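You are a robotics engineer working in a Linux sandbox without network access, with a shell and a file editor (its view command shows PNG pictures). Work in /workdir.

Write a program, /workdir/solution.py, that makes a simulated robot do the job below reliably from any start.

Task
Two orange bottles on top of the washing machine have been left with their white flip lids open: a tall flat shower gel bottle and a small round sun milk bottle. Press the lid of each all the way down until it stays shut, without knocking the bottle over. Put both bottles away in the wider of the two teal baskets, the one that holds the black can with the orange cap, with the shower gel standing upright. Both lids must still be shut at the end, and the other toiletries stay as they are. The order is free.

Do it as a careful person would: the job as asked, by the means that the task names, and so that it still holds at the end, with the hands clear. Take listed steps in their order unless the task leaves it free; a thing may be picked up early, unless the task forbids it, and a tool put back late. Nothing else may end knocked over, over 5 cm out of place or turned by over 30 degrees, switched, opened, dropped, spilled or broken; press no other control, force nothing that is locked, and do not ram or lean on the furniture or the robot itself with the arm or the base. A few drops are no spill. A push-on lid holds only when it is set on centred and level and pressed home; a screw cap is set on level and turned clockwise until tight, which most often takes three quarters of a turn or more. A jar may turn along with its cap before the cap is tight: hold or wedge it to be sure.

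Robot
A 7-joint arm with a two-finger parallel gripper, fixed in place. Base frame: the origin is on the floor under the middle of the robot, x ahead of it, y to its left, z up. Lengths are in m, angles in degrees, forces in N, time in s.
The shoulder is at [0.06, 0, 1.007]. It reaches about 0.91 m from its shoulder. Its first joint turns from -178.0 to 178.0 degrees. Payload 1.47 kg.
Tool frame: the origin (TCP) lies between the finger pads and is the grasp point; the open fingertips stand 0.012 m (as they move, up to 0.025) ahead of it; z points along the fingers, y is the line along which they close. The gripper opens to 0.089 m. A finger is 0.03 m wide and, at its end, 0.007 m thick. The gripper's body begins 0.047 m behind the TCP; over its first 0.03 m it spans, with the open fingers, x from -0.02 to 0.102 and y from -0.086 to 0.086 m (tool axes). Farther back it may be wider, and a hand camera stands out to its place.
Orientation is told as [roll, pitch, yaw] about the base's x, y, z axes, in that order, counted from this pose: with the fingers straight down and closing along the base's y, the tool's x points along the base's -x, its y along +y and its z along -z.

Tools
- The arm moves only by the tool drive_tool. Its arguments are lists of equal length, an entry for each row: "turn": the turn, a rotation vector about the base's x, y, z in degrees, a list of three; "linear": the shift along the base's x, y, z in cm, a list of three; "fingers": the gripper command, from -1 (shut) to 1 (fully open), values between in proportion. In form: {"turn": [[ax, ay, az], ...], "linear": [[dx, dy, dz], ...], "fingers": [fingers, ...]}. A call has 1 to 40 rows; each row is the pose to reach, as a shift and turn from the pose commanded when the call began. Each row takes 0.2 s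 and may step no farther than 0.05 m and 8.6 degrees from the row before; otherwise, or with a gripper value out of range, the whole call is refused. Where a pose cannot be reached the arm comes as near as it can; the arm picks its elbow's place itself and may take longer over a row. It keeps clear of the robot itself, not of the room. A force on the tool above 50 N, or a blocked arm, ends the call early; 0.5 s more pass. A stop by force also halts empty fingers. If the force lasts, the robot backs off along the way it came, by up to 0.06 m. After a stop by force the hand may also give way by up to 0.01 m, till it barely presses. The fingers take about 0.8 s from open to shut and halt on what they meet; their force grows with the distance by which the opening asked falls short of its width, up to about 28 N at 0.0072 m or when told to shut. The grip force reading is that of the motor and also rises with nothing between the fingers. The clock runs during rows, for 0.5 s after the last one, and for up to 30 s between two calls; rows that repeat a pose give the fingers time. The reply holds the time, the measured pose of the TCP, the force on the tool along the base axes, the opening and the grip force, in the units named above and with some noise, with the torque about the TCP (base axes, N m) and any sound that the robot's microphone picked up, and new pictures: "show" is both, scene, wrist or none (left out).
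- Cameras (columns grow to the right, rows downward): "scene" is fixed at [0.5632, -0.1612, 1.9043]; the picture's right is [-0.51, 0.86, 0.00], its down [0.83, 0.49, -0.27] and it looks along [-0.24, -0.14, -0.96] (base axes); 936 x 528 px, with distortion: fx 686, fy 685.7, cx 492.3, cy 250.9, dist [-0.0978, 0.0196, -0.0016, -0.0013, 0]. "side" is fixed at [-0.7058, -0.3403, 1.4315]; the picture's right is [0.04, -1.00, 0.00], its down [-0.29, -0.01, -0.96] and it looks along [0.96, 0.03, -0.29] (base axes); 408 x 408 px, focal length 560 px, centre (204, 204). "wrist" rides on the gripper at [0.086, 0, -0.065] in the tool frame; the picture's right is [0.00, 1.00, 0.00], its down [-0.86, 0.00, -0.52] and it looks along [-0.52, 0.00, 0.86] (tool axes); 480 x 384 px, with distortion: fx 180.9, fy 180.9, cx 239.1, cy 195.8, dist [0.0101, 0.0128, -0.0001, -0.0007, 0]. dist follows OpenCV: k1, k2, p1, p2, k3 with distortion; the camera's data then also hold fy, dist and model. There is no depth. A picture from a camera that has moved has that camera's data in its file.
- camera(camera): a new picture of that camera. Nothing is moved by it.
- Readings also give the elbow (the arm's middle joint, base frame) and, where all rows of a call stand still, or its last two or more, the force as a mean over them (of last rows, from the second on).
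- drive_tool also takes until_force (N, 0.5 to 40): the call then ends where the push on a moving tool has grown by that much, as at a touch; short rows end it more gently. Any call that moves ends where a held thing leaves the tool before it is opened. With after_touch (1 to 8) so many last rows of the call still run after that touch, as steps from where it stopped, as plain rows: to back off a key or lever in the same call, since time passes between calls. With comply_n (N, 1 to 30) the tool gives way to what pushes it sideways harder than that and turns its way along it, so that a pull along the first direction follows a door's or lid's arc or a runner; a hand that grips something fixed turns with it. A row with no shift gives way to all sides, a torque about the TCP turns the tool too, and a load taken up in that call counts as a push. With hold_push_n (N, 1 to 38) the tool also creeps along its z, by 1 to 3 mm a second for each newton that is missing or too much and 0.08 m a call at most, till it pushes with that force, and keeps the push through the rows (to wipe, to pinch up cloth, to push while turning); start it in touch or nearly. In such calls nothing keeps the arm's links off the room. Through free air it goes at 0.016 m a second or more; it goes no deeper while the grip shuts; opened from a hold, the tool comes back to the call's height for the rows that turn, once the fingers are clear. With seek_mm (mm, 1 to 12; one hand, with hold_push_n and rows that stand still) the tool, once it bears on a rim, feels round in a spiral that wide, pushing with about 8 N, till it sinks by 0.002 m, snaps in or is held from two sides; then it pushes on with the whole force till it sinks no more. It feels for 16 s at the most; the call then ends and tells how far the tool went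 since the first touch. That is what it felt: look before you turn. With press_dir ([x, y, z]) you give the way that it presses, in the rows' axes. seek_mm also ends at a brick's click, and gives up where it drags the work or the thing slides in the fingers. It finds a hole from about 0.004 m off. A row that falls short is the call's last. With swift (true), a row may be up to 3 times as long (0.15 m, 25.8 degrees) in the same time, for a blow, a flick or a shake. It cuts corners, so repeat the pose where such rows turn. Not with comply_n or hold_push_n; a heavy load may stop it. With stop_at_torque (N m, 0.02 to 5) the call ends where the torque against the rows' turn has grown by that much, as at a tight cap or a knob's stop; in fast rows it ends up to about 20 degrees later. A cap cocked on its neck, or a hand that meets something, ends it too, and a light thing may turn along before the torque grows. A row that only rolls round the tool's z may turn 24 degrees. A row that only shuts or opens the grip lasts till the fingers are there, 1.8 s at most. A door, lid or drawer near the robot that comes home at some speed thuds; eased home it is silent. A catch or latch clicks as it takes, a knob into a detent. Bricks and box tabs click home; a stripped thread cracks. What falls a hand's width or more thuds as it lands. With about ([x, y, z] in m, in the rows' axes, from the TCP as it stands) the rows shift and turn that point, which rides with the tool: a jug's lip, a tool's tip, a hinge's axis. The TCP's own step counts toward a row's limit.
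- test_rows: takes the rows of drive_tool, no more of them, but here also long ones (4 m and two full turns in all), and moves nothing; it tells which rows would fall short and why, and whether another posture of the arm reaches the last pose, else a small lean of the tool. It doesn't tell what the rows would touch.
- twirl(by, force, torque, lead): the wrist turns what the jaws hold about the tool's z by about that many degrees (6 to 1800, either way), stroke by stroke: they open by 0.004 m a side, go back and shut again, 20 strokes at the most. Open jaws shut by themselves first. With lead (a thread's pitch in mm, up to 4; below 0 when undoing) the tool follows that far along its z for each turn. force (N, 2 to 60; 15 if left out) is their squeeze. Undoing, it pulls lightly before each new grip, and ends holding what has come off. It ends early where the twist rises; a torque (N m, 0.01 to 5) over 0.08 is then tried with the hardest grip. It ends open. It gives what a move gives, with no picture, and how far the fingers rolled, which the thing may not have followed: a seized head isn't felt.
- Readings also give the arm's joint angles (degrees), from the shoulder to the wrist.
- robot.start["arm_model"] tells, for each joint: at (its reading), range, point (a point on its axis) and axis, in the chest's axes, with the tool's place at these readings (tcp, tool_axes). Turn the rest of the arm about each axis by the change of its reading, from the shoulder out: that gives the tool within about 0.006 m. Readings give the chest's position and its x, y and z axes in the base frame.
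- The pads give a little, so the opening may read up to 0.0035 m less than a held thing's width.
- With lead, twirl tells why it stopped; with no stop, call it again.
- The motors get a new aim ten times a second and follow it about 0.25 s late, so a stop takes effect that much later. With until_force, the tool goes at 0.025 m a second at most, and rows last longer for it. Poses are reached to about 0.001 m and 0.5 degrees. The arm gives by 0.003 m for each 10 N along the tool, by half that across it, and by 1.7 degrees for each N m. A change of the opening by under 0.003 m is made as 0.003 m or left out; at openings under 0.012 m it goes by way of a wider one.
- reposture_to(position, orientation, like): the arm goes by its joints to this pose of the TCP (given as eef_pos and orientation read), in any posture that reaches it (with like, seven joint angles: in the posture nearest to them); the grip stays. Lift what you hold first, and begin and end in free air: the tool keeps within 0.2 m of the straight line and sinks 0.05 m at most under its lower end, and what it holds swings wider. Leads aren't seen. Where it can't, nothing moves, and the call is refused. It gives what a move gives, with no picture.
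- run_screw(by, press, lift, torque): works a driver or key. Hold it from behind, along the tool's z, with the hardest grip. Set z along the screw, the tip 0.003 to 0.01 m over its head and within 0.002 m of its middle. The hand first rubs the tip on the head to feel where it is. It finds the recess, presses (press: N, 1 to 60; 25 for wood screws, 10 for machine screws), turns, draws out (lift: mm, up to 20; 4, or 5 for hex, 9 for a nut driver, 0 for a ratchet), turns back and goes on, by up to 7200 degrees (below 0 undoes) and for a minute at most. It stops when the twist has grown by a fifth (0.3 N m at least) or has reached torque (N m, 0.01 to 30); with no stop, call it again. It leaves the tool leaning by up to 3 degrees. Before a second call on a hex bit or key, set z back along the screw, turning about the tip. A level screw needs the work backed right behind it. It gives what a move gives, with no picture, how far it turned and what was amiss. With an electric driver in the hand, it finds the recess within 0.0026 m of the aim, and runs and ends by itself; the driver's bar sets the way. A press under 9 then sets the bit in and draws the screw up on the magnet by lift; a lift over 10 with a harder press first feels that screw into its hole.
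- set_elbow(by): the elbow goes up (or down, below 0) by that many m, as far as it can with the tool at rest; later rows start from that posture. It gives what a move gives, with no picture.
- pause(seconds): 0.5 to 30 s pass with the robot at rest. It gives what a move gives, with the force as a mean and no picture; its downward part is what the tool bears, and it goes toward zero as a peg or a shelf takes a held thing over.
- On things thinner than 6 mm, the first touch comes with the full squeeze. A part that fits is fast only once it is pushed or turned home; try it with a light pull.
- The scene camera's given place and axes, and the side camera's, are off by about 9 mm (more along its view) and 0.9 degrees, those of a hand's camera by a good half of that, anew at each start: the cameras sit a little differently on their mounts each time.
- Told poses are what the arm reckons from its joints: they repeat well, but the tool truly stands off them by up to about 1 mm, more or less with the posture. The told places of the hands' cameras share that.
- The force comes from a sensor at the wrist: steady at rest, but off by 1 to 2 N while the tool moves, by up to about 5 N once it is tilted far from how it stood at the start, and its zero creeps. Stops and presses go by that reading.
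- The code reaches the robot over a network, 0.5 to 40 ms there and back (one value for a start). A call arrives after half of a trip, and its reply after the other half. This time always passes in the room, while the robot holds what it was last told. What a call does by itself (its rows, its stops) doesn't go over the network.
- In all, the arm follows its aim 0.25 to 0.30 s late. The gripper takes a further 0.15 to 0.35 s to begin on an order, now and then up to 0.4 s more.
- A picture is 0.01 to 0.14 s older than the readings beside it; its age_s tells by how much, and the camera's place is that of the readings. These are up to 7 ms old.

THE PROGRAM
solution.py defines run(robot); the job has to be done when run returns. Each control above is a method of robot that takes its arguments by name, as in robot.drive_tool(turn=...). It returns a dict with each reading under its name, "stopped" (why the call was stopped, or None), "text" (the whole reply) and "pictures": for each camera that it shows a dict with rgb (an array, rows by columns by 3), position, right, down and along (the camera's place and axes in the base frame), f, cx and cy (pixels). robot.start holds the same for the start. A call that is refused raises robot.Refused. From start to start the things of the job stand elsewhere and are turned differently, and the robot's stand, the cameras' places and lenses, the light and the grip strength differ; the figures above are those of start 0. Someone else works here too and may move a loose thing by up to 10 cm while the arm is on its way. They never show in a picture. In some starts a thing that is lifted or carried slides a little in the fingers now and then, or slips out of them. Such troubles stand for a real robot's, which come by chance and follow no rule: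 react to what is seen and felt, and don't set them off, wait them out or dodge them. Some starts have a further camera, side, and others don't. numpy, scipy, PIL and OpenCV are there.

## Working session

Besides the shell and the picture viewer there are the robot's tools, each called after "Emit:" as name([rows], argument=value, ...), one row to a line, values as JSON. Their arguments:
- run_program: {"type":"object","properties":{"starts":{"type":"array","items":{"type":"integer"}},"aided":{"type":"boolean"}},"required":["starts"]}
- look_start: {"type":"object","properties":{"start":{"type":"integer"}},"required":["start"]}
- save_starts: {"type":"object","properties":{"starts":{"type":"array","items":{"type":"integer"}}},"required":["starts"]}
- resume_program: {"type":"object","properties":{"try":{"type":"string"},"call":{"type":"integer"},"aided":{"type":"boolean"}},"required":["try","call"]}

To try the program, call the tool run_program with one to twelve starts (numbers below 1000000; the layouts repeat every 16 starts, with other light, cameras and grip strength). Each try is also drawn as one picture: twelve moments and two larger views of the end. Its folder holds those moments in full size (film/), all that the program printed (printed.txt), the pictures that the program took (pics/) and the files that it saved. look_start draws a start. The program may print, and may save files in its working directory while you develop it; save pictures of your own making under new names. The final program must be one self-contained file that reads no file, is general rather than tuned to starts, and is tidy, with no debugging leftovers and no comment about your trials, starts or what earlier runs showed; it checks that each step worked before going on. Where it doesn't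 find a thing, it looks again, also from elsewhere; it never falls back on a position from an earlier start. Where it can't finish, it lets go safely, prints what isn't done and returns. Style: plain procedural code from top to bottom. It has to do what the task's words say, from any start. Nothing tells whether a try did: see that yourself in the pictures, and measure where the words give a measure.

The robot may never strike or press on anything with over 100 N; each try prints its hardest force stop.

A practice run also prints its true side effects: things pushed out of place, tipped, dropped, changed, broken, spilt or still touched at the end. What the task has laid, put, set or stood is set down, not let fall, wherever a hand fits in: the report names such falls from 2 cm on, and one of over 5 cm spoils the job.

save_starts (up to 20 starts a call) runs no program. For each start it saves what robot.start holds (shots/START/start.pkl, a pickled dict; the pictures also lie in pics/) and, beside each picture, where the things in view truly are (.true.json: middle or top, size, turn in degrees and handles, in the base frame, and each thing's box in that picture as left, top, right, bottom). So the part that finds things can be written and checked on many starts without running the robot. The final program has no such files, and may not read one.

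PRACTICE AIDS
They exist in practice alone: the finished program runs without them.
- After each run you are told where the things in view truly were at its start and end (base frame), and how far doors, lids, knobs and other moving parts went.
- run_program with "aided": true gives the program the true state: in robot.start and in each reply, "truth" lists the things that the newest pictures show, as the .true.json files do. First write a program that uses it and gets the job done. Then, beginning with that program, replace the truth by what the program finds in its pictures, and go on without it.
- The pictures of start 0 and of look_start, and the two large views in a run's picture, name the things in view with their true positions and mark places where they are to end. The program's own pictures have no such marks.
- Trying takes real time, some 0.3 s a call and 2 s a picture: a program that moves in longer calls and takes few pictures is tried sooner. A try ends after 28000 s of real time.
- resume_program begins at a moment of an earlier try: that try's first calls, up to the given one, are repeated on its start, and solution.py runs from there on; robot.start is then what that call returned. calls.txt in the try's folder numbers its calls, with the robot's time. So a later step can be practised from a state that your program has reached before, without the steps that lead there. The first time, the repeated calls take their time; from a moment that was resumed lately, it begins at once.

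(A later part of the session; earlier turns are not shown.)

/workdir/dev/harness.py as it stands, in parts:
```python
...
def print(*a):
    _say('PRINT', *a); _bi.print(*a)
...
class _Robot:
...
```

```bash
cd /workdir; sed -n 900,1363p solution.py
```

```text
def press_home(arm):
    """Press down by small steps until the catch clicks or the force is high, then ease off."""
    depth, clicked = 0, False
    while not clicked and depth < 0.045:
        now = drive(arm, np.outer([0.0015, 0.003, 0.003], -UP))
        depth, clicked = depth + 0.003, "click" in now["text"]
        if now["stopped"] or now["ft_force"][2] > 44:
            break
    drive(arm, np.outer([0.3, 0.6, 1, 1], (depth + 0.008) * UP))
    return clicked


def press_lid(arm, bottle, yaw):
    """Stroke the lid down with the shut fingertips, and press it until it is felt to stay shut."""
    grip(arm, 0)
    if bottle["lid"] > 0:
        stroke = [over_lid(bottle, yaw, *point) for point in (
            (0.002, 0.034), (0.002, 0.03), (0.003, 0.025), (0.008, 0.021), (0.013, 0.016))]
        move(arm, stroke[0], about=tip_ahead(0))
        move(arm, *stroke[1:], step=0.004, about=tip_ahead(0))
    for ahead in (0.016, 0.026, 0.032):
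        before = feel_lid(arm, bottle, yaw, ahead)
        shut = bottle["latched"] and before < LATCHED_BELOW
        if not shut:
            clicked = press_home(arm)
            after = feel_lid(arm, bottle, yaw, ahead)
            shut = after < LATCHED_BELOW or (clicked and after < before - 0.0015)
        move(arm, over_lid(bottle, yaw, ahead, 0.03), about=tip_ahead(0))
        if shut:
            return
    raise RuntimeError("its lid does not stay shut")


def press_poses(scene, bottle):
    """The poses from which the shut fingertips can bear on the lid."""
    yaws = bottle["yaw"] + np.arange(90, 450, 180 if bottle["lid"] else 5)
    return hand_poses(scene, bottle, yaws, bottle["kind"]["hinge"] + 0.035, 0)


def shut_lid(arm, scene, bottle):
    """Shut the lid of a standing bottle from wherever it is, or feel that it is still shut."""
    kind, bottles = bottle["kind"], scene["bottles"]
    if bottle["lid"] == LID_OPEN:
        swing_lid(arm, scene, bottle)
        bottle = bottles[kind["name"]] = dict(bottle, lid=LID_HALF)
    poses = press_poses(scene, bottle)
    if not poses:
        raise LookupError("there is no room for the hand above it")
    yaw = min((pose[5] for pose in poses), key=lambda yaw: abs(yaw - here(arm)[5]))
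    bottle = look_closely(arm, scene, bottle, yaw, kind["release"])
    bottles[kind["name"]] = dict(bottle, lid=LID_HALF, latched=False)
    press_lid(arm, bottle, yaw)
    bottles[kind["name"]] = dict(bottle, lid=0, latched=True)
    return bottles[kind["name"]]


# ---------------------------------------------------------------- planning where a bottle goes

def load_points(kind, yaw, hold):
    """Points under a bottle in the upright hand, and on that hand as it lets go, about the foot."""
    foot = rings([(0, *size_at(kind, 0))], kind["squareness"]) @ turn(yaw * UP).T
    hand = hand_at(upright([0, 0], hold, yaw), kind["release"])
    return np.r_[foot, foot / 2, [np.zeros(3)]], hand


def spots_for(room, basket, kind, hold):
    """Rows of (room, x, y, yaw) for standing the bottle on the basket's floor, the best first."""
    places = PLANE[from_rim(basket) < -0.036]
    places, spots = np.c_[places, np.full(len(places), FLOOR)], []
    for yaw in bearing(basket["xy"]) + np.arange(45, 316, 10):
        foot, hand = load_points(kind, yaw, hold)
        free = clearance(room, places[:, None] + foot)
        fits = places[free > 0]
        free = np.minimum(free[free > 0], clearance(room, fits[:, None] + hand))
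        spots.append(np.c_[free, fits[:, :2], np.full(len(fits), yaw)][free > 0.001])
    spots = np.concatenate(spots)
    return spots[np.argsort(-spots[:, 0])]


def gap_to(kind, spot, points):
    """The level room between a bottle on a spot of the basket's floor and sets of points."""
    x, y, z = np.moveaxis((points - [spot[1], spot[2], FLOOR]) @ turn(spot[3] * UP), -1, 0)
    width, depth = size_at(kind, z - 0.006)
    gap = np.hypot((np.abs(x) - width + depth).clip(0), y) - depth
    return np.where(z < kind["hinge"] + 0.02, gap, 1).min(-1)


def plan_spot(scene, kind, hold, grasps):
    """The pose for setting down with the most room, also for a bottle that is still to come."""
    room, other = room_in(scene, kind), MILK if kind is GEL else GEL
    spots = spots_for(room, scene["wide"], kind, hold)
    if not len(spots):
        raise LookupError("no free place for it shows in the basket")
    spots = spots[::len(spots) // 1200 + 1]
    merits = spots[:, 0]
    later = spots_for(room, scene["wide"], other, other["holds"][0])
    if len(later) and other["name"] not in scene["placed"]:
        later = later[::len(later) // 150 + 1]
        needed = np.array([np.vstack(load_points(other, yaw, other["holds"][0])) + [x, y, FLOOR]
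                           for _, x, y, yaw in later])
        left = [np.minimum(gap_to(kind, spot, needed) - CELL, later[:, 0]).max() for spot in spots]
        merits = np.minimum(merits, left) + 0.1 * (merits + left)
    turns = np.abs(spots[:, 3:] - [grasp[5] for grasp in grasps]).min(1)
    _, x, y, yaw = spots[np.argmax(merits - 5e-6 * turns)]
    return upright([x, y], FLOOR + hold, yaw)


def plan_grasps(scene, bottle):
    """The surest hold that there is room for, and the poses that give it; none if there is none."""
    kind = bottle["kind"]
    yaws = bottle["yaw"] + (np.array([0, 180]) if kind is GEL else np.r_[55:126:10, 235:306:10])
    for hold in kind["holds"]:
        grasps = hand_poses(scene, bottle, yaws, hold, kind["release"] + 0.004)
        if grasps:
            break
    return hold, grasps


def known_top(scene, but):
    """The cells that are surely over the washing machine: those among the things seen on it."""
    return cells_among(np.vstack([*scene["stands"], PLANE[height_map(scene, but) > 0]])) > 0


def plan_carry(scene, kind, start, end):
    """Poses from start to end that stay low, over the top, and rather beside things than above."""
    heights, hold = height_map(scene, kind), end[2] - FLOOR
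    shares = np.linspace(0, 1, 25)
    yaws = start[5] + shares * (end[5] - start[5])
    loads = np.array([np.concatenate(load_points(kind, yaw, hold)) for yaw in yaws])
    bends = (start[:2] + end[:2]) / 2 + grid(*[np.arange(-0.16, 0.17, 0.02)] * 2)
    first, second = [np.linalg.norm(bends - p[:2], axis=1)[:, None] + 1e-6 for p in (start, end)]
    gone = shares * (first + second)
    paths = (start[:2] + ramp(gone, 0, first)[..., None] * (bends - start[:2])[:, None]
             + ramp(gone, first, first + second)[..., None] * (end[:2] - bends)[:, None])
    feet = np.dstack([paths, np.full(gone.shape, TOP)])
    lifts = ndimage.maximum_filter1d(lift_needed(heights, feet[:, :, None] + loads), 3)
    lifts = np.minimum(np.maximum.accumulate(lifts, 1),
                       np.maximum.accumulate(lifts[:, ::-1], 1)[:, ::-1])
    beyond = ramp(ndimage.distance_transform_edt(~known_top(scene, kind)) * CELL, 0.01, 0.06)
    risk = 0.15 + 2 * lifts + (0.3 * (heights > 0) + 0.8 * beyond)[cells(feet)]
    best = (risk.mean(1) * gone[:, -1] + lifts.max(1)).argmin()
    return [upright(xy, TOP + lift + hold, yaw)
            for xy, lift, yaw in zip(paths[best], lifts[best], yaws)]


# ---------------------------------------------------------------- carrying a bottle

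def take(arm, grasp, width, way, about):
    """Move in, grip, and note the way so that the bottle can be brought back along it."""
    move(arm, grasp, step=0.02)
    if abs(grip(arm, 0) - width) > 0.008:
        raise RuntimeError("it was not between the fingers")
    arm["load"] = dict(grasp=grasp, way=way, about=about, sag=0.0, aside=0.0)


def note_slide(arm, kind):
    """See how far the upright bottle has slid down and aside in the fingers. Returns the view."""
    load, view = arm["load"], look(arm)
    to_hand = FINGERS_DOWN @ axes_of(view["pose"]).T
    in_hand = dict(view, position=to_hand @ (view["position"] - view["pose"][:3]),
                   axes=to_hand @ view["axes"])

    def fit(slide):
        bottle = standing(kind, [slide[0], 0], -load["about"] - slide[1] - 0.002, 0)
        return likeness([in_hand], bottle)[0] - 4 * abs(slide[0])

    slide = max(grid(np.arange(-6, 7) * 0.005, np.arange(-1, 13) * 0.005), key=fit)
    slide = max(slide + grid(*[np.arange(-4, 5) * 0.001] * 2), key=fit)
    if fit(slide) < 0.45:
        raise RuntimeError("it does not show between the fingers")
    load["aside"], load["sag"] = slide * (np.abs(slide) > 0.004)
    return view


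def set_down(arm, pose):
    """Lower the load to the pose until it bears. Returns how much sooner than expected it did."""
    about = arm["load"]["about"]
    pose = raised(pose, arm["load"]["sag"])
    pose[:3] -= arm["load"]["aside"] * heading(pose[5])
    over = at_height(pose, max(here(arm)[2], pose[2] + 0.005))
    move(arm, over, at_height(pose, min(over[2], pose[2] + 0.025)), step=0.03, about=about,
         tolerance=0.05)
    for _ in range(15):
        if arm["now"]["ft_force"][2] > 6:
            drive(arm, [0.003 * UP])
    for _ in range(4):
        before = here(arm)[2]
        touched = move(arm, raised(pose, -0.012), about=about, until_force=2.5)
        if not touched or here(arm)[2] < pose[2] + 0.003 or here(arm)[2] > before - 0.003:
            break
    return here(arm)[2] - pose[2]


def release(arm, opening):
    grip(arm, opening)
    arm["load"] = None
    move(arm, backed_off(here(arm), 0.07), step=0.025, tolerance=0.02)


def put_away(arm, scene, bottle):
    """Carry the standing bottle into the wide basket and stand it there."""
    kind = bottle["kind"]
    survey_basket(arm, scene)
    hold, grasps = plan_grasps(scene, bottle)
    if not grasps:
        raise LookupError("there is no room for the hand around it")
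    goal = plan_spot(scene, kind, hold, grasps)
    grasp = min(grasps, key=lambda pose: abs(pose[5] - goal[5]) + 1000 * abs(axes_of(pose)[2, 0]))
    way = plan_carry(scene, kind, grasp, goal)
    seen = look_closely(arm, scene, bottle, grasp[5], kind["release"] + 0.004)
    grasp[:2] += seen["xy"] - bottle["xy"]
    take(arm, grasp, 2 * size_at(kind, hold - 0.022)[1], way, hold)
    if bottle["z"] == TOP:
        scene["before"][kind["name"]] = scene["wide"]["views"]
    # A tall bottle can slide far enough to catch on things, so it is looked at before it crosses.
    climb = 1 + np.argmax([pose[2] - hold > RIM for pose in way]) if kind is GEL else len(way)
    move(arm, raised(grasp, 0.008), raised(grasp, 0.018), *way[:climb], step=0.03, about=hold)
    if way[climb:]:
        note_slide(arm, kind)
        if arm["load"]["sag"] > 0.022:
            raise RuntimeError("it slid too far in the fingers")
        move(arm, *[raised(pose, arm["load"]["sag"]) for pose in way[climb:]], about=hold)
    if basket_moved(note_slide(arm, kind), scene["wide"]):
        raise RuntimeError("the basket no longer stands where it was seen")
    if set_down(arm, goal) > 0.015:
        note_slide(arm, kind)
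        if set_down(arm, goal) > 0.015:
            raise RuntimeError("it met something above the basket's floor")
    yaw = bottle["yaw"] + goal[5] - grasp[5]
    scene["bottles"][kind["name"]] = dict(bottle, xy=goal[:2], z=FLOOR, yaw=yaw)
    scene["placed"].add(kind["name"])
    release(arm, kind["release"])
    return scene["bottles"][kind["name"]]


# ---------------------------------------------------------------- a bottle that is not at hand

def is_at_hand(scene, bottle):
    """Whether a bottle stands so that its lid can be swung and pressed, and it can be taken."""
    if bottle["tip"] > 0 or not press_poses(scene, bottle):
        return False
    if not bottle["latched"] and not in_reach(over_lid(bottle, 0, 0.016, LID_THICKNESS)):
        return False
    if bottle["lid"] == LID_OPEN and not swings_for(room_in(scene, bottle["kind"]), bottle):
        return False
    return is_placed(scene, bottle) or bool(plan_grasps(scene, bottle)[1])


def is_placed(scene, bottle):
    """Whether a bottle is in the basket because it was set down there."""
    return bottle["z"] == FLOOR and bottle["kind"]["name"] in scene["placed"]


def open_place(scene, kind):
    """The place on the washing machine, in easy reach, that is farthest from things and edges."""
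    inward = ndimage.distance_transform_edt(known_top(scene, kind)) * CELL
    merit = np.minimum(room_in(scene, kind)[0], 0.07 + inward) + 0.01 * inward
    return PLANE.reshape(-1, 2)[(merit * (inward > 0) * cells_near(SHOULDER[:2], 0.6)).argmax()]


def holds_on(bottle):
    """Holds that keep the bottle off the palm, in its own axes: (TCP, tool axes, width, merit)."""
    kind, holds = bottle["kind"], []
    points = np.concatenate(bottle_parts(dict(bottle, xy=np.zeros(2), z=0, yaw=0, tip=0)))
    spins, slants = [0], range(0, 151, 15)
    if bottle["tip"] == bottle["lid"] == 0:
        spins, slants = range(0, 360, 90 if kind is GEL else 30), range(0, 61, 15)
    for handle, spin, slant, flip in grid(kind["handles"], spins, slants, [90, 270]):
        width = 2 * size_at(kind, handle)[int(spin % 180 > 0)]
        axes = turn(spin * UP) @ turn([slant, 0, 0]) @ turn(flip * UP) @ FINGERS_DOWN
        tcp = handle * UP + (0.007 - tip_ahead(width)) * axes[:, 2]
        if ((points - tcp) @ axes[:, 2]).min() > -0.044:
            off_middle = abs(handle / kind["hinge"] - 0.45) * np.sin(np.radians(slant))
            holds.append((tcp, axes, width, -0.01 * off_middle - 5e-5 * abs(slant - 45)))
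    return holds


def room_to_hold(room, bottle, holds):
    """For each hold the pose of the tool, and the room that the hand has on its way there."""
    (foot, axes), poses, gaps = bottle_frame(bottle), [], []
    for tcp, hand, width, _ in holds:
        pose = pose_of(foot + axes @ tcp, axes @ hand)
        points = np.concatenate([hand_at(backed_off(pose, back), opening) for back in (0, 0.04)
                                 for opening in (width, min(width + 0.016, OPEN))])
        in_range = roll_is_free(pose) and in_reach(pose, spare=0.02)
        fits = in_range and points[:, 2].min() > TOP + 0.001 and (axes @ hand)[2, 2] < -0.2
        poses.append(pose)
        gaps.append(min(clearance(room, points), 0.012) if fits else -1)
    return poses, np.array(gaps)


def lowest_way(room, bottle, grasp, end, width):
    """Poses from the grasp to the end, lifted just enough for the hand and the bottle to pass."""
    held = (np.concatenate(bottle_parts(bottle)) - grasp[:3]) @ axes_of(grasp)
    held, evenly, ways = np.r_[held, hand_points(width)], np.linspace(0, 1, 24), []
    early, late = ramp(evenly, 0, 0.5), ramp(evenly, 0.5, 1)
    for shifted, turned in ((evenly, evenly), (early, late), (late, early)):
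        way = grasp + np.c_[shifted, shifted, turned, turned, turned, turned] * (end - grasp)
        points = np.array([held @ axes_of(pose).T + pose[:3] for pose in way])
        wanted = np.minimum(clearance(room, points[0]) + 0.002 * np.arange(-1, 23), 0.005)
        lifts = np.maximum(TOP + 0.01 - points[..., 2].min(1), 0.008)
        while (clearance(room, points + lifts[:, None, None] * UP) < wanted).any():
            lifts += 0.01
        # Over other things there has to be room for the bottle to droop.
        way[:, 2] += lifts + min(lifts[0] - 0.008, 0.035)
        ways.append(way)
    return list(min(ways, key=lambda way: way[0, 2]))


def plan_rearranging(scene, bottle):
    """A grasp and a way that stand the bottle in the open, or else lay it there; or None."""
    room, holds = room_in(scene, bottle["kind"]), holds_on(bottle)
    xy = open_place(scene, bottle["kind"])
    grasps, gaps_now = room_to_hold(room, bottle, holds)
    options, standing_holds = [], np.zeros(len(holds), bool)
    for tip, yaw in grid(STANDING + LYING if bottle["tip"] else STANDING, range(0, 360, 30)):
        target = dict(bottle, xy=xy, z=TOP, yaw=yaw, tip=tip)
        ends, gaps = room_to_hold(room, target, holds)
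        standing_holds |= (gaps > 0.004) & (tip == 0)
        # Best is standing, and next best is lying so that it can be stood up from there.
        merit = 1 if tip == 0 else 0.5 * (standing_holds & (gaps > 0.004)).any()
        if bottle["tip"] == 0 and bottle["lid"] == LID_OPEN:
            merit += max(swings_for(room, target), default=[-0.1])[0]
        if clearance(room, np.concatenate(bottle_parts(target))) > 0.006:
            options += [(merit + gap + hold[3] - 2e-5 * np.abs(end - grasp)[3:].sum(),
                         grasp, end, hold[2]) for gap, hold, grasp, end
                        in zip(np.minimum(gaps, gaps_now), holds, grasps, ends) if gap > 0]
    best, plan = -1, None
    for merit, grasp, end, width in sorted(options, key=lambda option: -option[0])[:40]:
        way = lowest_way(room, bottle, grasp, end, width)
        merit -= 0.2 * (way[0][2] - grasp[2])
        if merit > best:
            best, plan = merit, dict(grasp=grasp, end=end, width=width, way=way)
    return plan


def plan_dragging(scene, bottle):
    """A pose of the fingertips on a lying bottle and shifts that give it room; or None."""
    kind, (foot, axes) = bottle["kind"], bottle_frame(bottle)
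    room, holds, body = room_in(scene, kind), holds_on(bottle), np.concatenate(bottle_parts(bottle))
    beyond = ndimage.distance_transform_edt(~known_top(scene, kind)) * CELL
    touch = foot + 0.4 * kind["hinge"] * axes[:, 2] + size_at(kind, 0)[1] * UP
    # A round bottle would roll away from a hand that leans on it or drags it sideways.
    leans = grid([0, -15, 15, -30, 30], [0, -15, 15, -30, 30] if kind is GEL else [0])
    ways = bottle["yaw"] + np.arange(90, 450, 20 if kind is GEL else 180)
    poses = [backed_off(np.r_[touch, lean, bearing(touch) + roll], tip_ahead(0))
             for lean in leans @ turn(bottle["yaw"] * UP)[:2, :2].T for roll in range(30, 331, 15)]
    merits = np.array([-5e-5 * np.hypot(*pose[3:5]) if in_reach(pose) else -1 for pose in poses])
    hands = np.array([[hand_at(pose, 0)] for pose in poses])
    wanted, options = np.minimum(clearance(room, body) + 0.002 * np.arange(-1, 7), 0.006), []
    for way, length in grid(ways, [0.025, 0.05, 0.075, 0.1]):
        shifts = np.outer(np.linspace(0, length, 8), heading(way))
        gaps, moved = clearance(room, body + shifts[:, None]), bottle["xy"] + shifts[-1, :2]
        if (gaps >= wanted).all() and beyond[cells(moved)] < 0.01:
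            free = clearance(room, hands + shifts[:, None]).min(1).clip(None, 0.008)
            merit = max(room_to_hold(room, dict(bottle, xy=moved), holds)[1].max(), 0)
            best = np.argmax(free + merits)
            if free[best] > 0 and in_reach(poses[best]):
                options.append((merit + 0.2 * (gaps[-1] - gaps[0]), poses[best], shifts))
    merit, *plan = max(options, key=lambda option: option[0], default=[0])
    return plan if merit > 0.002 else None


def drag(arm, scene, bottle, pose, shifts):
    """Bear on a lying bottle with the shut fingertips and draw it away from its neighbours."""
    travel(arm, raised(pose, 0.025), 0)
    if not move(arm, raised(pose, -0.012), about=tip_ahead(0), until_force=3):
        raise RuntimeError("it was not under the fingertips")
    drive(arm, np.r_[np.zeros((6, 3)), np.linspace(0, shifts[-1], 16)],
          hold_push_n=8, press_dir=[0, 0, -1])
    drive(arm, np.outer([0.005, 0.01, 0.03], UP))
    scene["bottles"][bottle["kind"]["name"]]["xy"] = bottle["xy"] + shifts[-1, :2]


def rearrange(arm, scene, bottle):
    """Take a bottle that has fallen or stands awkwardly, and set it down in the open."""
    plan, name = plan_rearranging(scene, bottle), bottle["kind"]["name"]
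    hemmed_in = plan is None or plan["way"][0][2] > plan["grasp"][2] + 0.05
    dragging = hemmed_in and bottle["tip"] in LYING and plan_dragging(scene, bottle)
    if dragging:
        drag(arm, scene, bottle, *dragging)
        return
    if plan is None:
        raise LookupError("it is where the hand cannot take it")
    scene["placed"].discard(name)
    grasp, end, opening = plan["grasp"], plan["end"], min(plan["width"] + 0.016, OPEN)
    travel(arm, backed_off(grasp, 0.04), opening)
    take(arm, grasp, plan["width"], plan["way"], 0.0)
    move(arm, *plan["way"], step=0.025, tolerance=0.01)
    if set_down(arm, end) > 0.03:
        raise RuntimeError("it did not come down as planned")
    scene["bottles"][name].update(xy=end[:2], z=TOP, tip=0, yaw=bottle["yaw"] + end[5] - grasp[5])
    release(arm, opening)


# ---------------------------------------------------------------- the job

def let_go(arm, scene, kind):
    """After trouble, bring back what is still held, and get the hand free."""
    load = arm["load"]
    if load and arm["now"]["gripper_width"] < 0.012:
        scene["bottles"][kind["name"]]["xy"] = here(arm)[:2]
    elif load:
        reached = np.argmin([np.linalg.norm(pose[:2] - here(arm)[:2]) for pose in load["way"]])
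        back = [raised(pose, load["sag"]) for pose in load["way"][reached::-1]]
        try:
            move(arm, back[0], about=load["about"], tolerance=0.05)
            move(arm, *back, step=0.03, about=load["about"], tolerance=0.02)
            set_down(arm, load["grasp"])
        except (RuntimeError, arm["robot"].Refused) as trouble:
            print(f"On the way back with the {kind['name']}: {trouble}.")
            if arm["now"]["gripper_width"] > 0.012:
                drive(arm, np.outer(np.arange(1, 13) * 0.02, -UP), until_force=3)
    arm["load"] = None
    grip(arm, min(arm["now"]["gripper_width"] + 0.014, OPEN))
    drive(arm, np.outer([0.015, 0.03, 0.045], -axes_of(here(arm))[:, 2]))


def still_stands(arm, bottle):
    return refine(look_around(arm, bottle["xy"]), bottle)["likeness"] > 0.7


def tidy_bottle(arm, scene, kind):
    """Shut one bottle and put it away, starting afresh after trouble and stopping at a dead end."""
    for attempt in range(8):
        try:
            if arm["mount"] is None:
                raise_elbow(arm, bearing(here(arm)) + 180)
            if scene["wide"] is None or scene["wide"]["contents"] is None:
                find_baskets(arm, scene, sweep=attempt % 2)
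            bottle = find_bottle(arm, scene, kind)
            if not is_at_hand(scene, bottle):
                rearrange(arm, scene, bottle)
                continue
            if not is_placed(scene, bottle):
                bottle = put_away(arm, scene, shut_lid(arm, scene, bottle))
            shut_lid(arm, scene, bottle)
            scene["done"] = {kind["name"]} | {name for name in scene["done"]
                                              if still_stands(arm, scene["bottles"][name])}
            travel(arm, at_height(here(arm), TALLEST + 0.12), OPEN)
            return
        except LookupError as trouble:
            print(f"No way to go on with the {kind['name']} for now: {trouble}.")
            return
        except (RuntimeError, ValueError, arm["robot"].Refused) as trouble:
            print(f"Trouble with the {kind['name']}: {trouble}.")
            let_go(arm, scene, kind)


def run(robot):
    arm = dict(robot=robot, now=robot.start, opening=OPEN, mount=None, load=None)
    scene = dict(wide=None, narrow=None, bottles={}, stands=[], before={}, placed=set(), done=set())
    # One bottle may be in the other's way, so what is left is tried again, then with less margin.
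    for margin in (0.002, 0.002, 0.0, -0.002):
        scene["margin"] = margin
        for kind in (GEL, MILK):
            if kind["name"] not in scene["done"]:
                tidy_bottle(arm, scene, kind)
    for kind in (GEL, MILK):
        if kind["name"] in scene["done"]:
            print(f"The {kind['name']} stands in the wide basket with its lid shut.")
        else:
            print(f"Not done: the {kind['name']} is not shut and put away.")
```

```bash
cd /workdir; ls runs/020_start1002; cat runs/020_start1002/printed.txt; sed -n 80,100p runs/020_start1002/calls.txt | cut -c1-300; echo; cat runs/020_start1006/printed.txt; cut -c1-200 runs/020_start1006/calls.txt | head -130; cat dev/harness.py; cat dev/show.sh
```

```text
calls.txt
film
film.png
pics
printed.txt
solution.py
Trouble with the shower gel: it slipped out of the fingers.
On the way back with the shower gel: the arm was stopped on its way.
The shower gel stands in the wide basket with its lid shut.
The sun milk stands in the wide basket with its lid shut.
80 114.5 s drive_tool
81 114.5 s camera
82 115.7 s drive_tool
83 115.8 s camera
84 122.3 s drive_tool
85 122.4 s camera
86 124.4 s drive_tool
87 126.5 s drive_tool
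88 128.6 s drive_tool
89 129.6 s drive_tool
90 131.5 s drive_tool
91 132.6 s drive_tool
92 133.8 s drive_tool
93 137.3 s drive_tool
94 137.3 s camera
95 140.8 s drive_tool
96 140.8 s camera
97 144.2 s drive_tool
98 144.2 s camera
99 147.6 s drive_tool
100 147.6 s camera

Trouble with the shower gel: the arm fell short of its aim.
The shower gel stands in the wide basket with its lid shut.
The sun milk stands in the wide basket with its lid shut.
1 0.1 s camera
2 5.1 s drive_tool
3 6.0 s drive_tool
4 7.0 s drive_tool
5 8.0 s drive_tool
6 8.9 s drive_tool
7 9.9 s drive_tool
8 10.7 s drive_tool
9 11.7 s drive_tool
10 15.8 s reposture_to
11 19.0 s drive_tool
12 20.0 s drive_tool
13 21.7 s reposture_to
14 21.7 s camera
15 23.5 s drive_tool
16 23.5 s camera
17 25.5 s drive_tool
18 25.5 s camera
19 27.5 s drive_tool
20 28.4 s drive_tool
21 30.2 s reposture_to
22 30.2 s camera
23 32.0 s drive_tool
24 32.1 s camera
25 33.9 s drive_tool
26 33.9 s camera
27 35.7 s drive_tool
28 36.7 s drive_tool
29 38.2 s reposture_to
30 38.2 s camera
31 40.6 s drive_tool
32 40.6 s camera
33 43.1 s drive_tool
34 43.1 s camera
35 45.5 s drive_tool
36 45.5 s camera
37 48.0 s drive_tool
38 48.9 s drive_tool
39 50.6 s reposture_to
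40 50.6 s camera
41 53.0 s drive_tool
42 53.1 s camera
43 58.2 s drive_tool
44 58.3 s camera
45 59.5 s drive_tool
46 59.5 s camera
47 60.7 s drive_tool
48 60.8 s camera
49 62.5 s drive_tool
50 62.6 s camera
51 64.0 s drive_tool
52 64.0 s camera
53 65.2 s drive_tool
54 65.2 s camera
55 66.6 s camera
56 70.7 s drive_tool
57 70.8 s camera
58 74.2 s drive_tool
59 74.2 s camera
60 77.6 s drive_tool
61 77.6 s camera
62 81.0 s drive_tool
63 81.1 s camera
64 84.0 s drive_tool
65 84.1 s camera
66 87.5 s drive_tool
67 87.5 s camera
68 90.9 s drive_tool
69 90.9 s camera
70 94.3 s drive_tool
71 95.5 s drive_tool
72 97.0 s reposture_to
73 98.1 s drive_tool
74 98.2 s camera
75 100.7 s drive_tool
76 100.8 s camera
77 103.8 s drive_tool
78 103.8 s camera
79 106.8 s drive_tool
80 106.8 s camera
81 109.8 s drive_tool
82 109.9 s camera
83 112.9 s drive_tool
84 112.9 s camera
85 115.7 s drive_tool
86 115.7 s camera
87 117.5 s drive_tool
88 119.7 s drive_tool
89 122.2 s drive_tool
90 126.2 s drive_tool
91 128.0 s drive_tool
92 128.9 s drive_tool
93 130.9 s drive_tool
94 131.0 s camera
95 132.8 s drive_tool
96 133.8 s drive_tool
97 135.9 s drive_tool
98 136.9 s drive_tool
99 138.1 s drive_tool
100 139.2 s drive_tool
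101 140.4 s drive_tool
102 141.6 s drive_tool
103 142.7 s drive_tool
104 143.9 s drive_tool
105 145.1 s drive_tool
106 146.4 s drive_tool
107 147.4 s drive_tool
108 148.7 s drive_tool
109 149.7 s drive_tool
110 150.6 s drive_tool
111 156.2 s drive_tool
112 156.2 s camera
113 157.6 s drive_tool
114 157.6 s camera
115 159.0 s drive_tool
116 159.0 s camera
117 160.6 s drive_tool
118 160.7 s camera
119 161.9 s drive_tool
120 161.9 s camera
121 163.1 s drive_tool
122 163.1 s camera
123 169.7 s drive_tool
124 169.8 s camera
125 171.8 s drive_tool
126 173.4 s drive_tool
127 176.0 s drive_tool
128 176.0 s camera
129 182.1 s drive_tool
130 182.1 s camera


# ======== development harness
import pickle as _pk, time as _tm, traceback as _tb, builtins as _bi
_LOG = []; _S = dict(f=None, t=0, truth={}, depth=0)
def _say(*a):
    _bi.print(f"{_S['t']:6.1f}", ' ' * _S['depth'], *a, file=_S['f'], flush=True)
def print(*a):
    _say('PRINT', *a); _bi.print(*a)
_NAMES = {'shower gel': 'shower gel bottle', 'sun milk': 'travel bottle', 'lotion': 'lotion bottle'}
def _short(v):
    if isinstance(v, dict) and 'kind' in v:
        t = _S['truth'].get(_NAMES[v['kind']['name']]); e = ''
        if t: e = f" ERR {((v['xy'] - t['centre'][:2]) * 1000).round(1)} yaw {round((v['yaw'] - t['yaw'] + 180) % 360 - 180)} tilt {t['tilt']}"
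        return f"<{v['kind']['name']} {v['xy'].round(4)} yaw {v['yaw']:.0f} lid {v['lid']} tip {v['tip']:.0f} z {v['z']} like {v.get('likeness', 0):.2f}{e}>"
    if isinstance(v, dict) and 'size' in v: return f"<basket {v['xy'].round(4)} yaw {v['yaw']} score {v['score']:.2f}>"
    if isinstance(v, dict): return '<view>' if 'rgb' in v else _short([v['grasp'], v['end'], v['width'], v['way'][0][2] - v['grasp'][2]]) if 'grasp' in v else '<dict>'
    if isinstance(v, np.ndarray): return str(v.round(3).tolist()) if v.size < 20 else f'<array {v.shape}>'
    if isinstance(v, (list, tuple)): return '(' + ' '.join(_short(x) for x in v[:4]) + (f' ..{len(v)})' if len(v) > 4 else ')')
    return f'{v:.4f}' if isinstance(v, float) else str(v)
def _wrap(name, enter):
    f = globals()[name]
    def g(*a, **k):
        if enter: _S['depth'] += 1
        t0 = _tm.process_time()
        try: r = f(*a, **k)
        except Exception as e:
            if not type(e) in (RuntimeError, LookupError): _say('!', name, repr(e)[:200])
            raise
        finally:
            if enter: _S['depth'] -= 1
        _say('<', name, _short(r), f'cpu {_tm.process_time() - t0:.0f}' * (_tm.process_time() - t0 > 6)); return r
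    globals()[name] = g
for _n in 'find_bottle shut_lid put_away let_go rearrange'.split():
    if _n in globals(): _wrap(_n, True)
for _n in 'recognise plan_spot feel_lid press_home set_down plan_rearranging plan_dragging spout_ways still_stands'.split():
    if _n in globals(): _wrap(_n, False)
_make_view = make_view
def make_view(picture, pose=None):
    _LOG.append(dict(pic=picture, q=pose, t=_S['t'], truth=dict(_S['truth']), by=[f.name for f in _tb.extract_stack()[-8:-1]]))
    return _make_view(picture, pose)
_plan_carry = plan_carry
def plan_carry(*a):
    way = _plan_carry(*a); _say('way', [tuple((q[:3] * 1000).round().astype(int).tolist()) for q in way[::3]]); return way
_note_slide = note_slide
def note_slide(arm, kind):
    v = _note_slide(arm, kind); t = _S['truth'].get(_NAMES[kind['name']]); q = here(arm)
    e = '' if not t else ((np.array(t['centre']) - q[:3]) @ axes_of(q) * [-1, 1, 1] - [0, 0, arm['load']['about'] - t['size'][2] / 2]).round(3)
    _say('slide', round(arm['load']['aside'], 3), round(arm['load']['sag'], 3), 'true', e, 'w', arm['now']['gripper_width']); return v
_refine = refine
def refine(views, bottle):
    r = _refine(views, bottle)
    if _tb.extract_stack()[-2].name in ('look_closely', 'still_stands') and (r['likeness'] < 0.8 or np.linalg.norm(r['xy'] - bottle['xy']) > 0.004): _say('  close', _short(r), 'off', ((r['xy'] - bottle['xy']) * 1000).round(1))
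    return r
_take = take
def take(arm, grasp, width, way, about):
    _take(arm, grasp, width, way, about); _say('took', round(width, 4), arm['now']['gripper_width'])
    if _tb.extract_stack()[-2].name == 'put_away': _S['carry'] = way
class _Robot:
    def __init__(s, r): s.r = r; s.start = r.start; s.Refused = r.Refused; s.note(r.start)
    def note(s, r):
        _S['t'] = r.get('t', _S['t'])
        if 'joint angles' in r: _S['j'] = np.maximum(_S.get('j', 0), np.abs(r['joint angles']))
        for t in r.get('truth') or []:
            n = t['name']
            if n == 'shower gel bottle' and abs(t['size'][0] - 0.072) > 0.003: continue
            if n == 'shower gel bottle' and abs(t['centre'][2] - 0.937) < 0.002 and min(abs(t['yaw'] + 179), abs(t['yaw'] + 173)) < 2: continue
            o = _S['truth'].get(n); k = 'centre' if 'centre' in t else 'top'
            if o and k in o and (n in _NAMES.values() or 'teal basket' in n) and np.linalg.norm(np.subtract(o[k], t[k])) > 0.003: _say('TRUTH moved', n, o[k], '->', t[k], t.get('yaw'), t.get('tilt'))
            if o and 'flip lid' in n and abs(o['now'] - t['now']) > 1: _say('TRUTH lid', n, t['now'])
            _S['truth'][n] = t
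    def __getattr__(s, name):
        def call(**k):
            r = getattr(s.r, name)(**k); s.note(r)
            if 'short' in r['text'] and _S.setdefault('ns', 0) < 3: _S['ns'] += 1; _say('  SHORT', [l for l in r['text'].split('\n') if 'short' in l], r['joint angles'])
            snd = [l for l in r['text'].split('\n') if 'heard' in l]
            if name != 'camera' and (snd or r['stopped'] and 'changed by' not in r['stopped'] or np.linalg.norm(r['ft_force']) > 10) and not any(f.name == 'feel_lid' or f.name == 'press_home' and not snd for f in _tb.extract_stack()):
                _say('  call', name, (r['stopped'] or '')[:60], snd, r.get('eef_pos'), r.get('ft_force'), r.get('gripper_width'))
            return r
        return call
_run = run
def run(robot):
    _S['f'] = open('out.txt', 'w')
    try: _run(_Robot(robot))
    except Exception: _say(_tb.format_exc()); raise
    finally: _say('END', 'joints', _S['j']); _pk.dump(_LOG, open('log.pkl', 'wb'))
#!/bin/bash
# show.sh RUN [from time]
awk -v t=${2:-0} '$1+0>=t || $1+0==0' /workdir/runs/$1/out.txt | grep -v -E "recognise|< shut_lid|< put_away|< let_go|press_home|plan_spot|tidy_bottle" | sed -E 's/shower gel bottle|peach shower gel flip|shower gel/gel/; s/travel sun milk flip|travel bottle|sun milk/milk/; s/ +/ /g; s/\.0,/,/g' | cut -c1-170
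```

```bash
cd /workdir/dev; cat > verbose.py <<'EOF'

_getattr = _Robot.__getattr__
_ALL = open('all.txt', 'w')
def _ga(s, name):
    call = _getattr(s, name)
    def c(**k):
        r = call(**k)
        st = [f.name for f in _tb.extract_stack()[-8:-1] if f.name not in ('g', 'c', 'drive')]
        if name != 'camera':
            _bi.print(f"{r['t']:.1f}", name[:5], len(k.get('linear', [])), '>'.join(st[-4:]), r['eef_pos'], r['orientation'], 'F', r['ft_force'], 'w', r['gripper_width'], r['gripper_force'], 'J', r['joint angles'], (r['stopped'] or '')[:150], [l for l in r['text'].split('\n') if 'short' in l], file=_ALL, flush=True)
        return r
    return c
_Robot.__getattr__ = _ga
EOF
cat main.py harness.py verbose.py > ../solution.py
```

```text
(no output)
```

Emit:
run_program(starts=[1002,1006], aided=true)

```text
start 1002: the program ran to its end; ended at 309 s after 209 calls; force stops 0; side effects: none; picture: runs/021_start1002/film.png
truly, at the start (base frame, m): peach shower gel flip lid middle [0.359, -0.479, 1.024], turned to 100.0 degrees (shut 0.0, open 150.0); travel sun milk flip lid middle [0.331, -0.552, 0.944], turned to 100.0 degrees (shut 0.0, open 150.0); shower gel bottle middle [0.34, -0.479, 0.931], turned -90.0 degrees; travel bottle middle [0.35, -0.559, 0.891], turned 70.0 degrees; rose body lotion pump middle [0.357, -0.369, 1.037], slid to -0.0 (shut 0.0, open 0.012); lotion bottle middle [0.363, -0.371, 0.929], turned -110.0 degrees; mascara cap middle [0.449, -0.27, 0.949], turned -175.0 degrees; mascara cap middle [0.43, -0.203, 0.949], turned -177.0 degrees; cedar shower gel flip lid middle [0.548, -0.3, 1.025], turned to -0.0 degrees (shut 0.0, open 150.0)
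truly, at the end (base frame, m): peach shower gel flip lid middle [0.542, -0.178, 1.025], turned to -0.0 degrees (shut 0.0, open 150.0); travel sun milk flip lid middle [0.456, -0.148, 0.945], turned to -0.0 degrees (shut 0.0, open 150.0); shower gel bottle middle [0.542, -0.179, 0.937], turned -130.0 degrees; big teal basket top [0.52, -0.224, 0.856], turned -176.0 degrees; travel bottle middle [0.456, -0.148, 0.897], turned -173.0 degrees; cedar shower gel flip lid middle [0.548, -0.3, 1.025], turned to -0.0 degrees (shut 0.0, open 150.0); toner bottle cap middle [0.608, -0.176, 0.975], turned 121.0 degrees; deodorant can cap middle [0.616, -0.297, 0.992], turned 160.0 degrees; mascara cap middle [0.43, -0.203, 0.949], turned -177.0 degrees; mascara cap middle [0.449, -0.27, 0.949], turned -175.0 degrees; toothpaste tube middle [0.56, -0.251, 0.931], turned -170.0 degrees; toner bottle middle [0.608, -0.176, 0.919], turned 121.0 degrees; shower gel bottle middle [0.548, -0.301, 0.937], turned -179.0 degrees; clay mask tube middle [0.472, -0.191, 0.918], turned 180.0 degrees; storage basket middle [0.52, -0.224, 0.912], turned -176.0 degrees; hair wax jar lid middle [0.494, -0.245, 0.899], turned 117.0 degrees
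truly, parts that move: peach shower gel flip lid turns from 0 (shut) to 150 (open) degrees: 100 at the start, -0 to 100.1 on the way, -0 at the end; travel sun milk flip lid turns from 0 (shut) to 150 (open) degrees: 100 at the start, -0 to 100 on the way, -0 at the end; rose body lotion pump slides from 0 (shut) to 12 (open) mm: -0 at the start, -0 to -0 on the way, -0 at the end; cedar shower gel flip lid turns from 0 (shut) to 150 (open) degrees: -0 at the start, -0 to -0 on the way, -0 at the end; cedar shower gel flip lid turns from 0 (shut) to 150 (open) degrees: -0 at the start, -0 to -0 on the way, -0 at the end; cedar shower gel flip lid turns from 0 (shut) to 150 (open) degrees: -0 at the start, -0 to -0 on the way, -0 at the end; volume conditioner flip lid turns from 0 (shut) to 150 (open) degrees: -0 at the start, -0 to -0 on the way, -0 at the end; extra rinse button slides from 0 (shut) to 3 (open) mm: -0 at the start, -0 to -0 on the way, -0 at the end
The shower gel stands in the wide basket with its lid shut.
The sun milk stands in the wide basket with its lid shut.

start 1006: the program ran to its end; ended at 357 s after 243 calls; force stops 0; side effects: none; picture: runs/021_start1006/film.png
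truly, at the start (base frame, m): peach shower gel flip lid middle [0.345, -0.348, 1.024], turned to 100.0 degrees (shut 0.0, open 150.0); travel sun milk flip lid middle [0.341, -0.546, 0.944], turned to 100.0 degrees (shut 0.0, open 150.0); shower gel bottle middle [0.364, -0.344, 0.931], turned 101.0 degrees; big teal basket top [0.52, -0.096, 0.856], turned -176.0 degrees; travel bottle middle [0.336, -0.527, 0.891], turned -164.0 degrees; rose body lotion pump middle [0.357, -0.241, 1.037], slid to -0.0 (shut 0.0, open 0.012); mascara cap middle [0.43, -0.075, 0.949], turned -177.0 degrees; cedar shower gel flip lid middle [0.548, -0.172, 1.025], turned to -0.0 degrees (shut 0.0, open 150.0); mascara cap middle [0.449, -0.142, 0.949], turned -175.0 degrees; clay mask tube middle [0.472, -0.063, 0.918], turned 180.0 degrees; mascara tube middle [0.43, -0.075, 0.896], turned -177.0 degrees; toner bottle cap middle [0.608, -0.048, 0.975], turned 121.0 degrees; lotion bottle middle [0.363, -0.243, 0.929], turned -110.0 degrees; mascara tube middle [0.449, -0.142, 0.896], turned -175.0 degrees; hair wax jar lid middle [0.494, -0.117, 0.899], turned 117.0 degrees; deodorant can cap middle [0.616, -0.169, 0.992], turned 160.0 degrees
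truly, at the end (base frame, m): peach shower gel flip lid middle [0.544, -0.045, 1.025], turned to -0.0 degrees (shut 0.0, open 150.0); travel sun milk flip lid middle [0.454, -0.021, 0.945], turned to -0.0 degrees (shut 0.0, open 150.0); shower gel bottle middle [0.544, -0.044, 0.937], turned 52.0 degrees; big teal basket top [0.52, -0.096, 0.856], turned -176.0 degrees; travel bottle middle [0.455, -0.022, 0.897], turned -145.0 degrees; cedar shower gel flip lid middle [0.548, -0.172, 1.025], turned to -0.0 degrees (shut 0.0, open 150.0); toner bottle cap middle [0.608, -0.048, 0.975], turned 121.0 degrees; deodorant can cap middle [0.616, -0.169, 0.992], turned 160.0 degrees; mascara cap middle [0.43, -0.075, 0.949], turned -177.0 degrees; mascara cap middle [0.449, -0.142, 0.949], turned -175.0 degrees; toothpaste tube middle [0.561, -0.123, 0.931], turned -170.0 degrees; toner bottle middle [0.608, -0.048, 0.919], turned 121.0 degrees; clay mask tube middle [0.472, -0.063, 0.918], turned 180.0 degrees; shower gel bottle middle [0.548, -0.173, 0.937], turned -179.0 degrees; storage basket middle [0.52, -0.096, 0.912], turned -176.0 degrees; hair wax jar lid middle [0.494, -0.117, 0.899], turned 117.0 degrees
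truly, parts that move: peach shower gel flip lid turns from 0 (shut) to 150 (open) degrees: 100 at the start, -0 to 100.8 on the way, -0 at the end; travel sun milk flip lid turns from 0 (shut) to 150 (open) degrees: 100 at the start, -0 to 100 on the way, -0 at the end; rose body lotion pump slides from 0 (shut) to 12 (open) mm: -0 at the start, -0 to -0 on the way, -0 at the end; cedar shower gel flip lid turns from 0 (shut) to 150 (open) degrees: -0 at the start, -0 to -0 on the way, -0 at the end; cedar shower gel flip lid turns from 0 (shut) to 150 (open) degrees: -0 at the start, -0 to -0 on the way, -0 at the end; cedar shower gel flip lid turns from 0 (shut) to 150 (open) degrees: -0 at the start, -0 to -0 on the way, -0 at the end; volume conditioner flip lid turns from 0 (shut) to 150 (open) degrees: -0 at the start, -0 to -0 on the way, -0 at the end; programme dial turns from 0 (shut) to 315 (open) degrees: 0 at the start, 0 to 0 on the way, 0 at the end
Trouble with the shower gel: the arm fell short of its aim.
The shower gel stands in the wide basket with its lid shut.
The sun milk stands in the wide basket with its lid shut.
```

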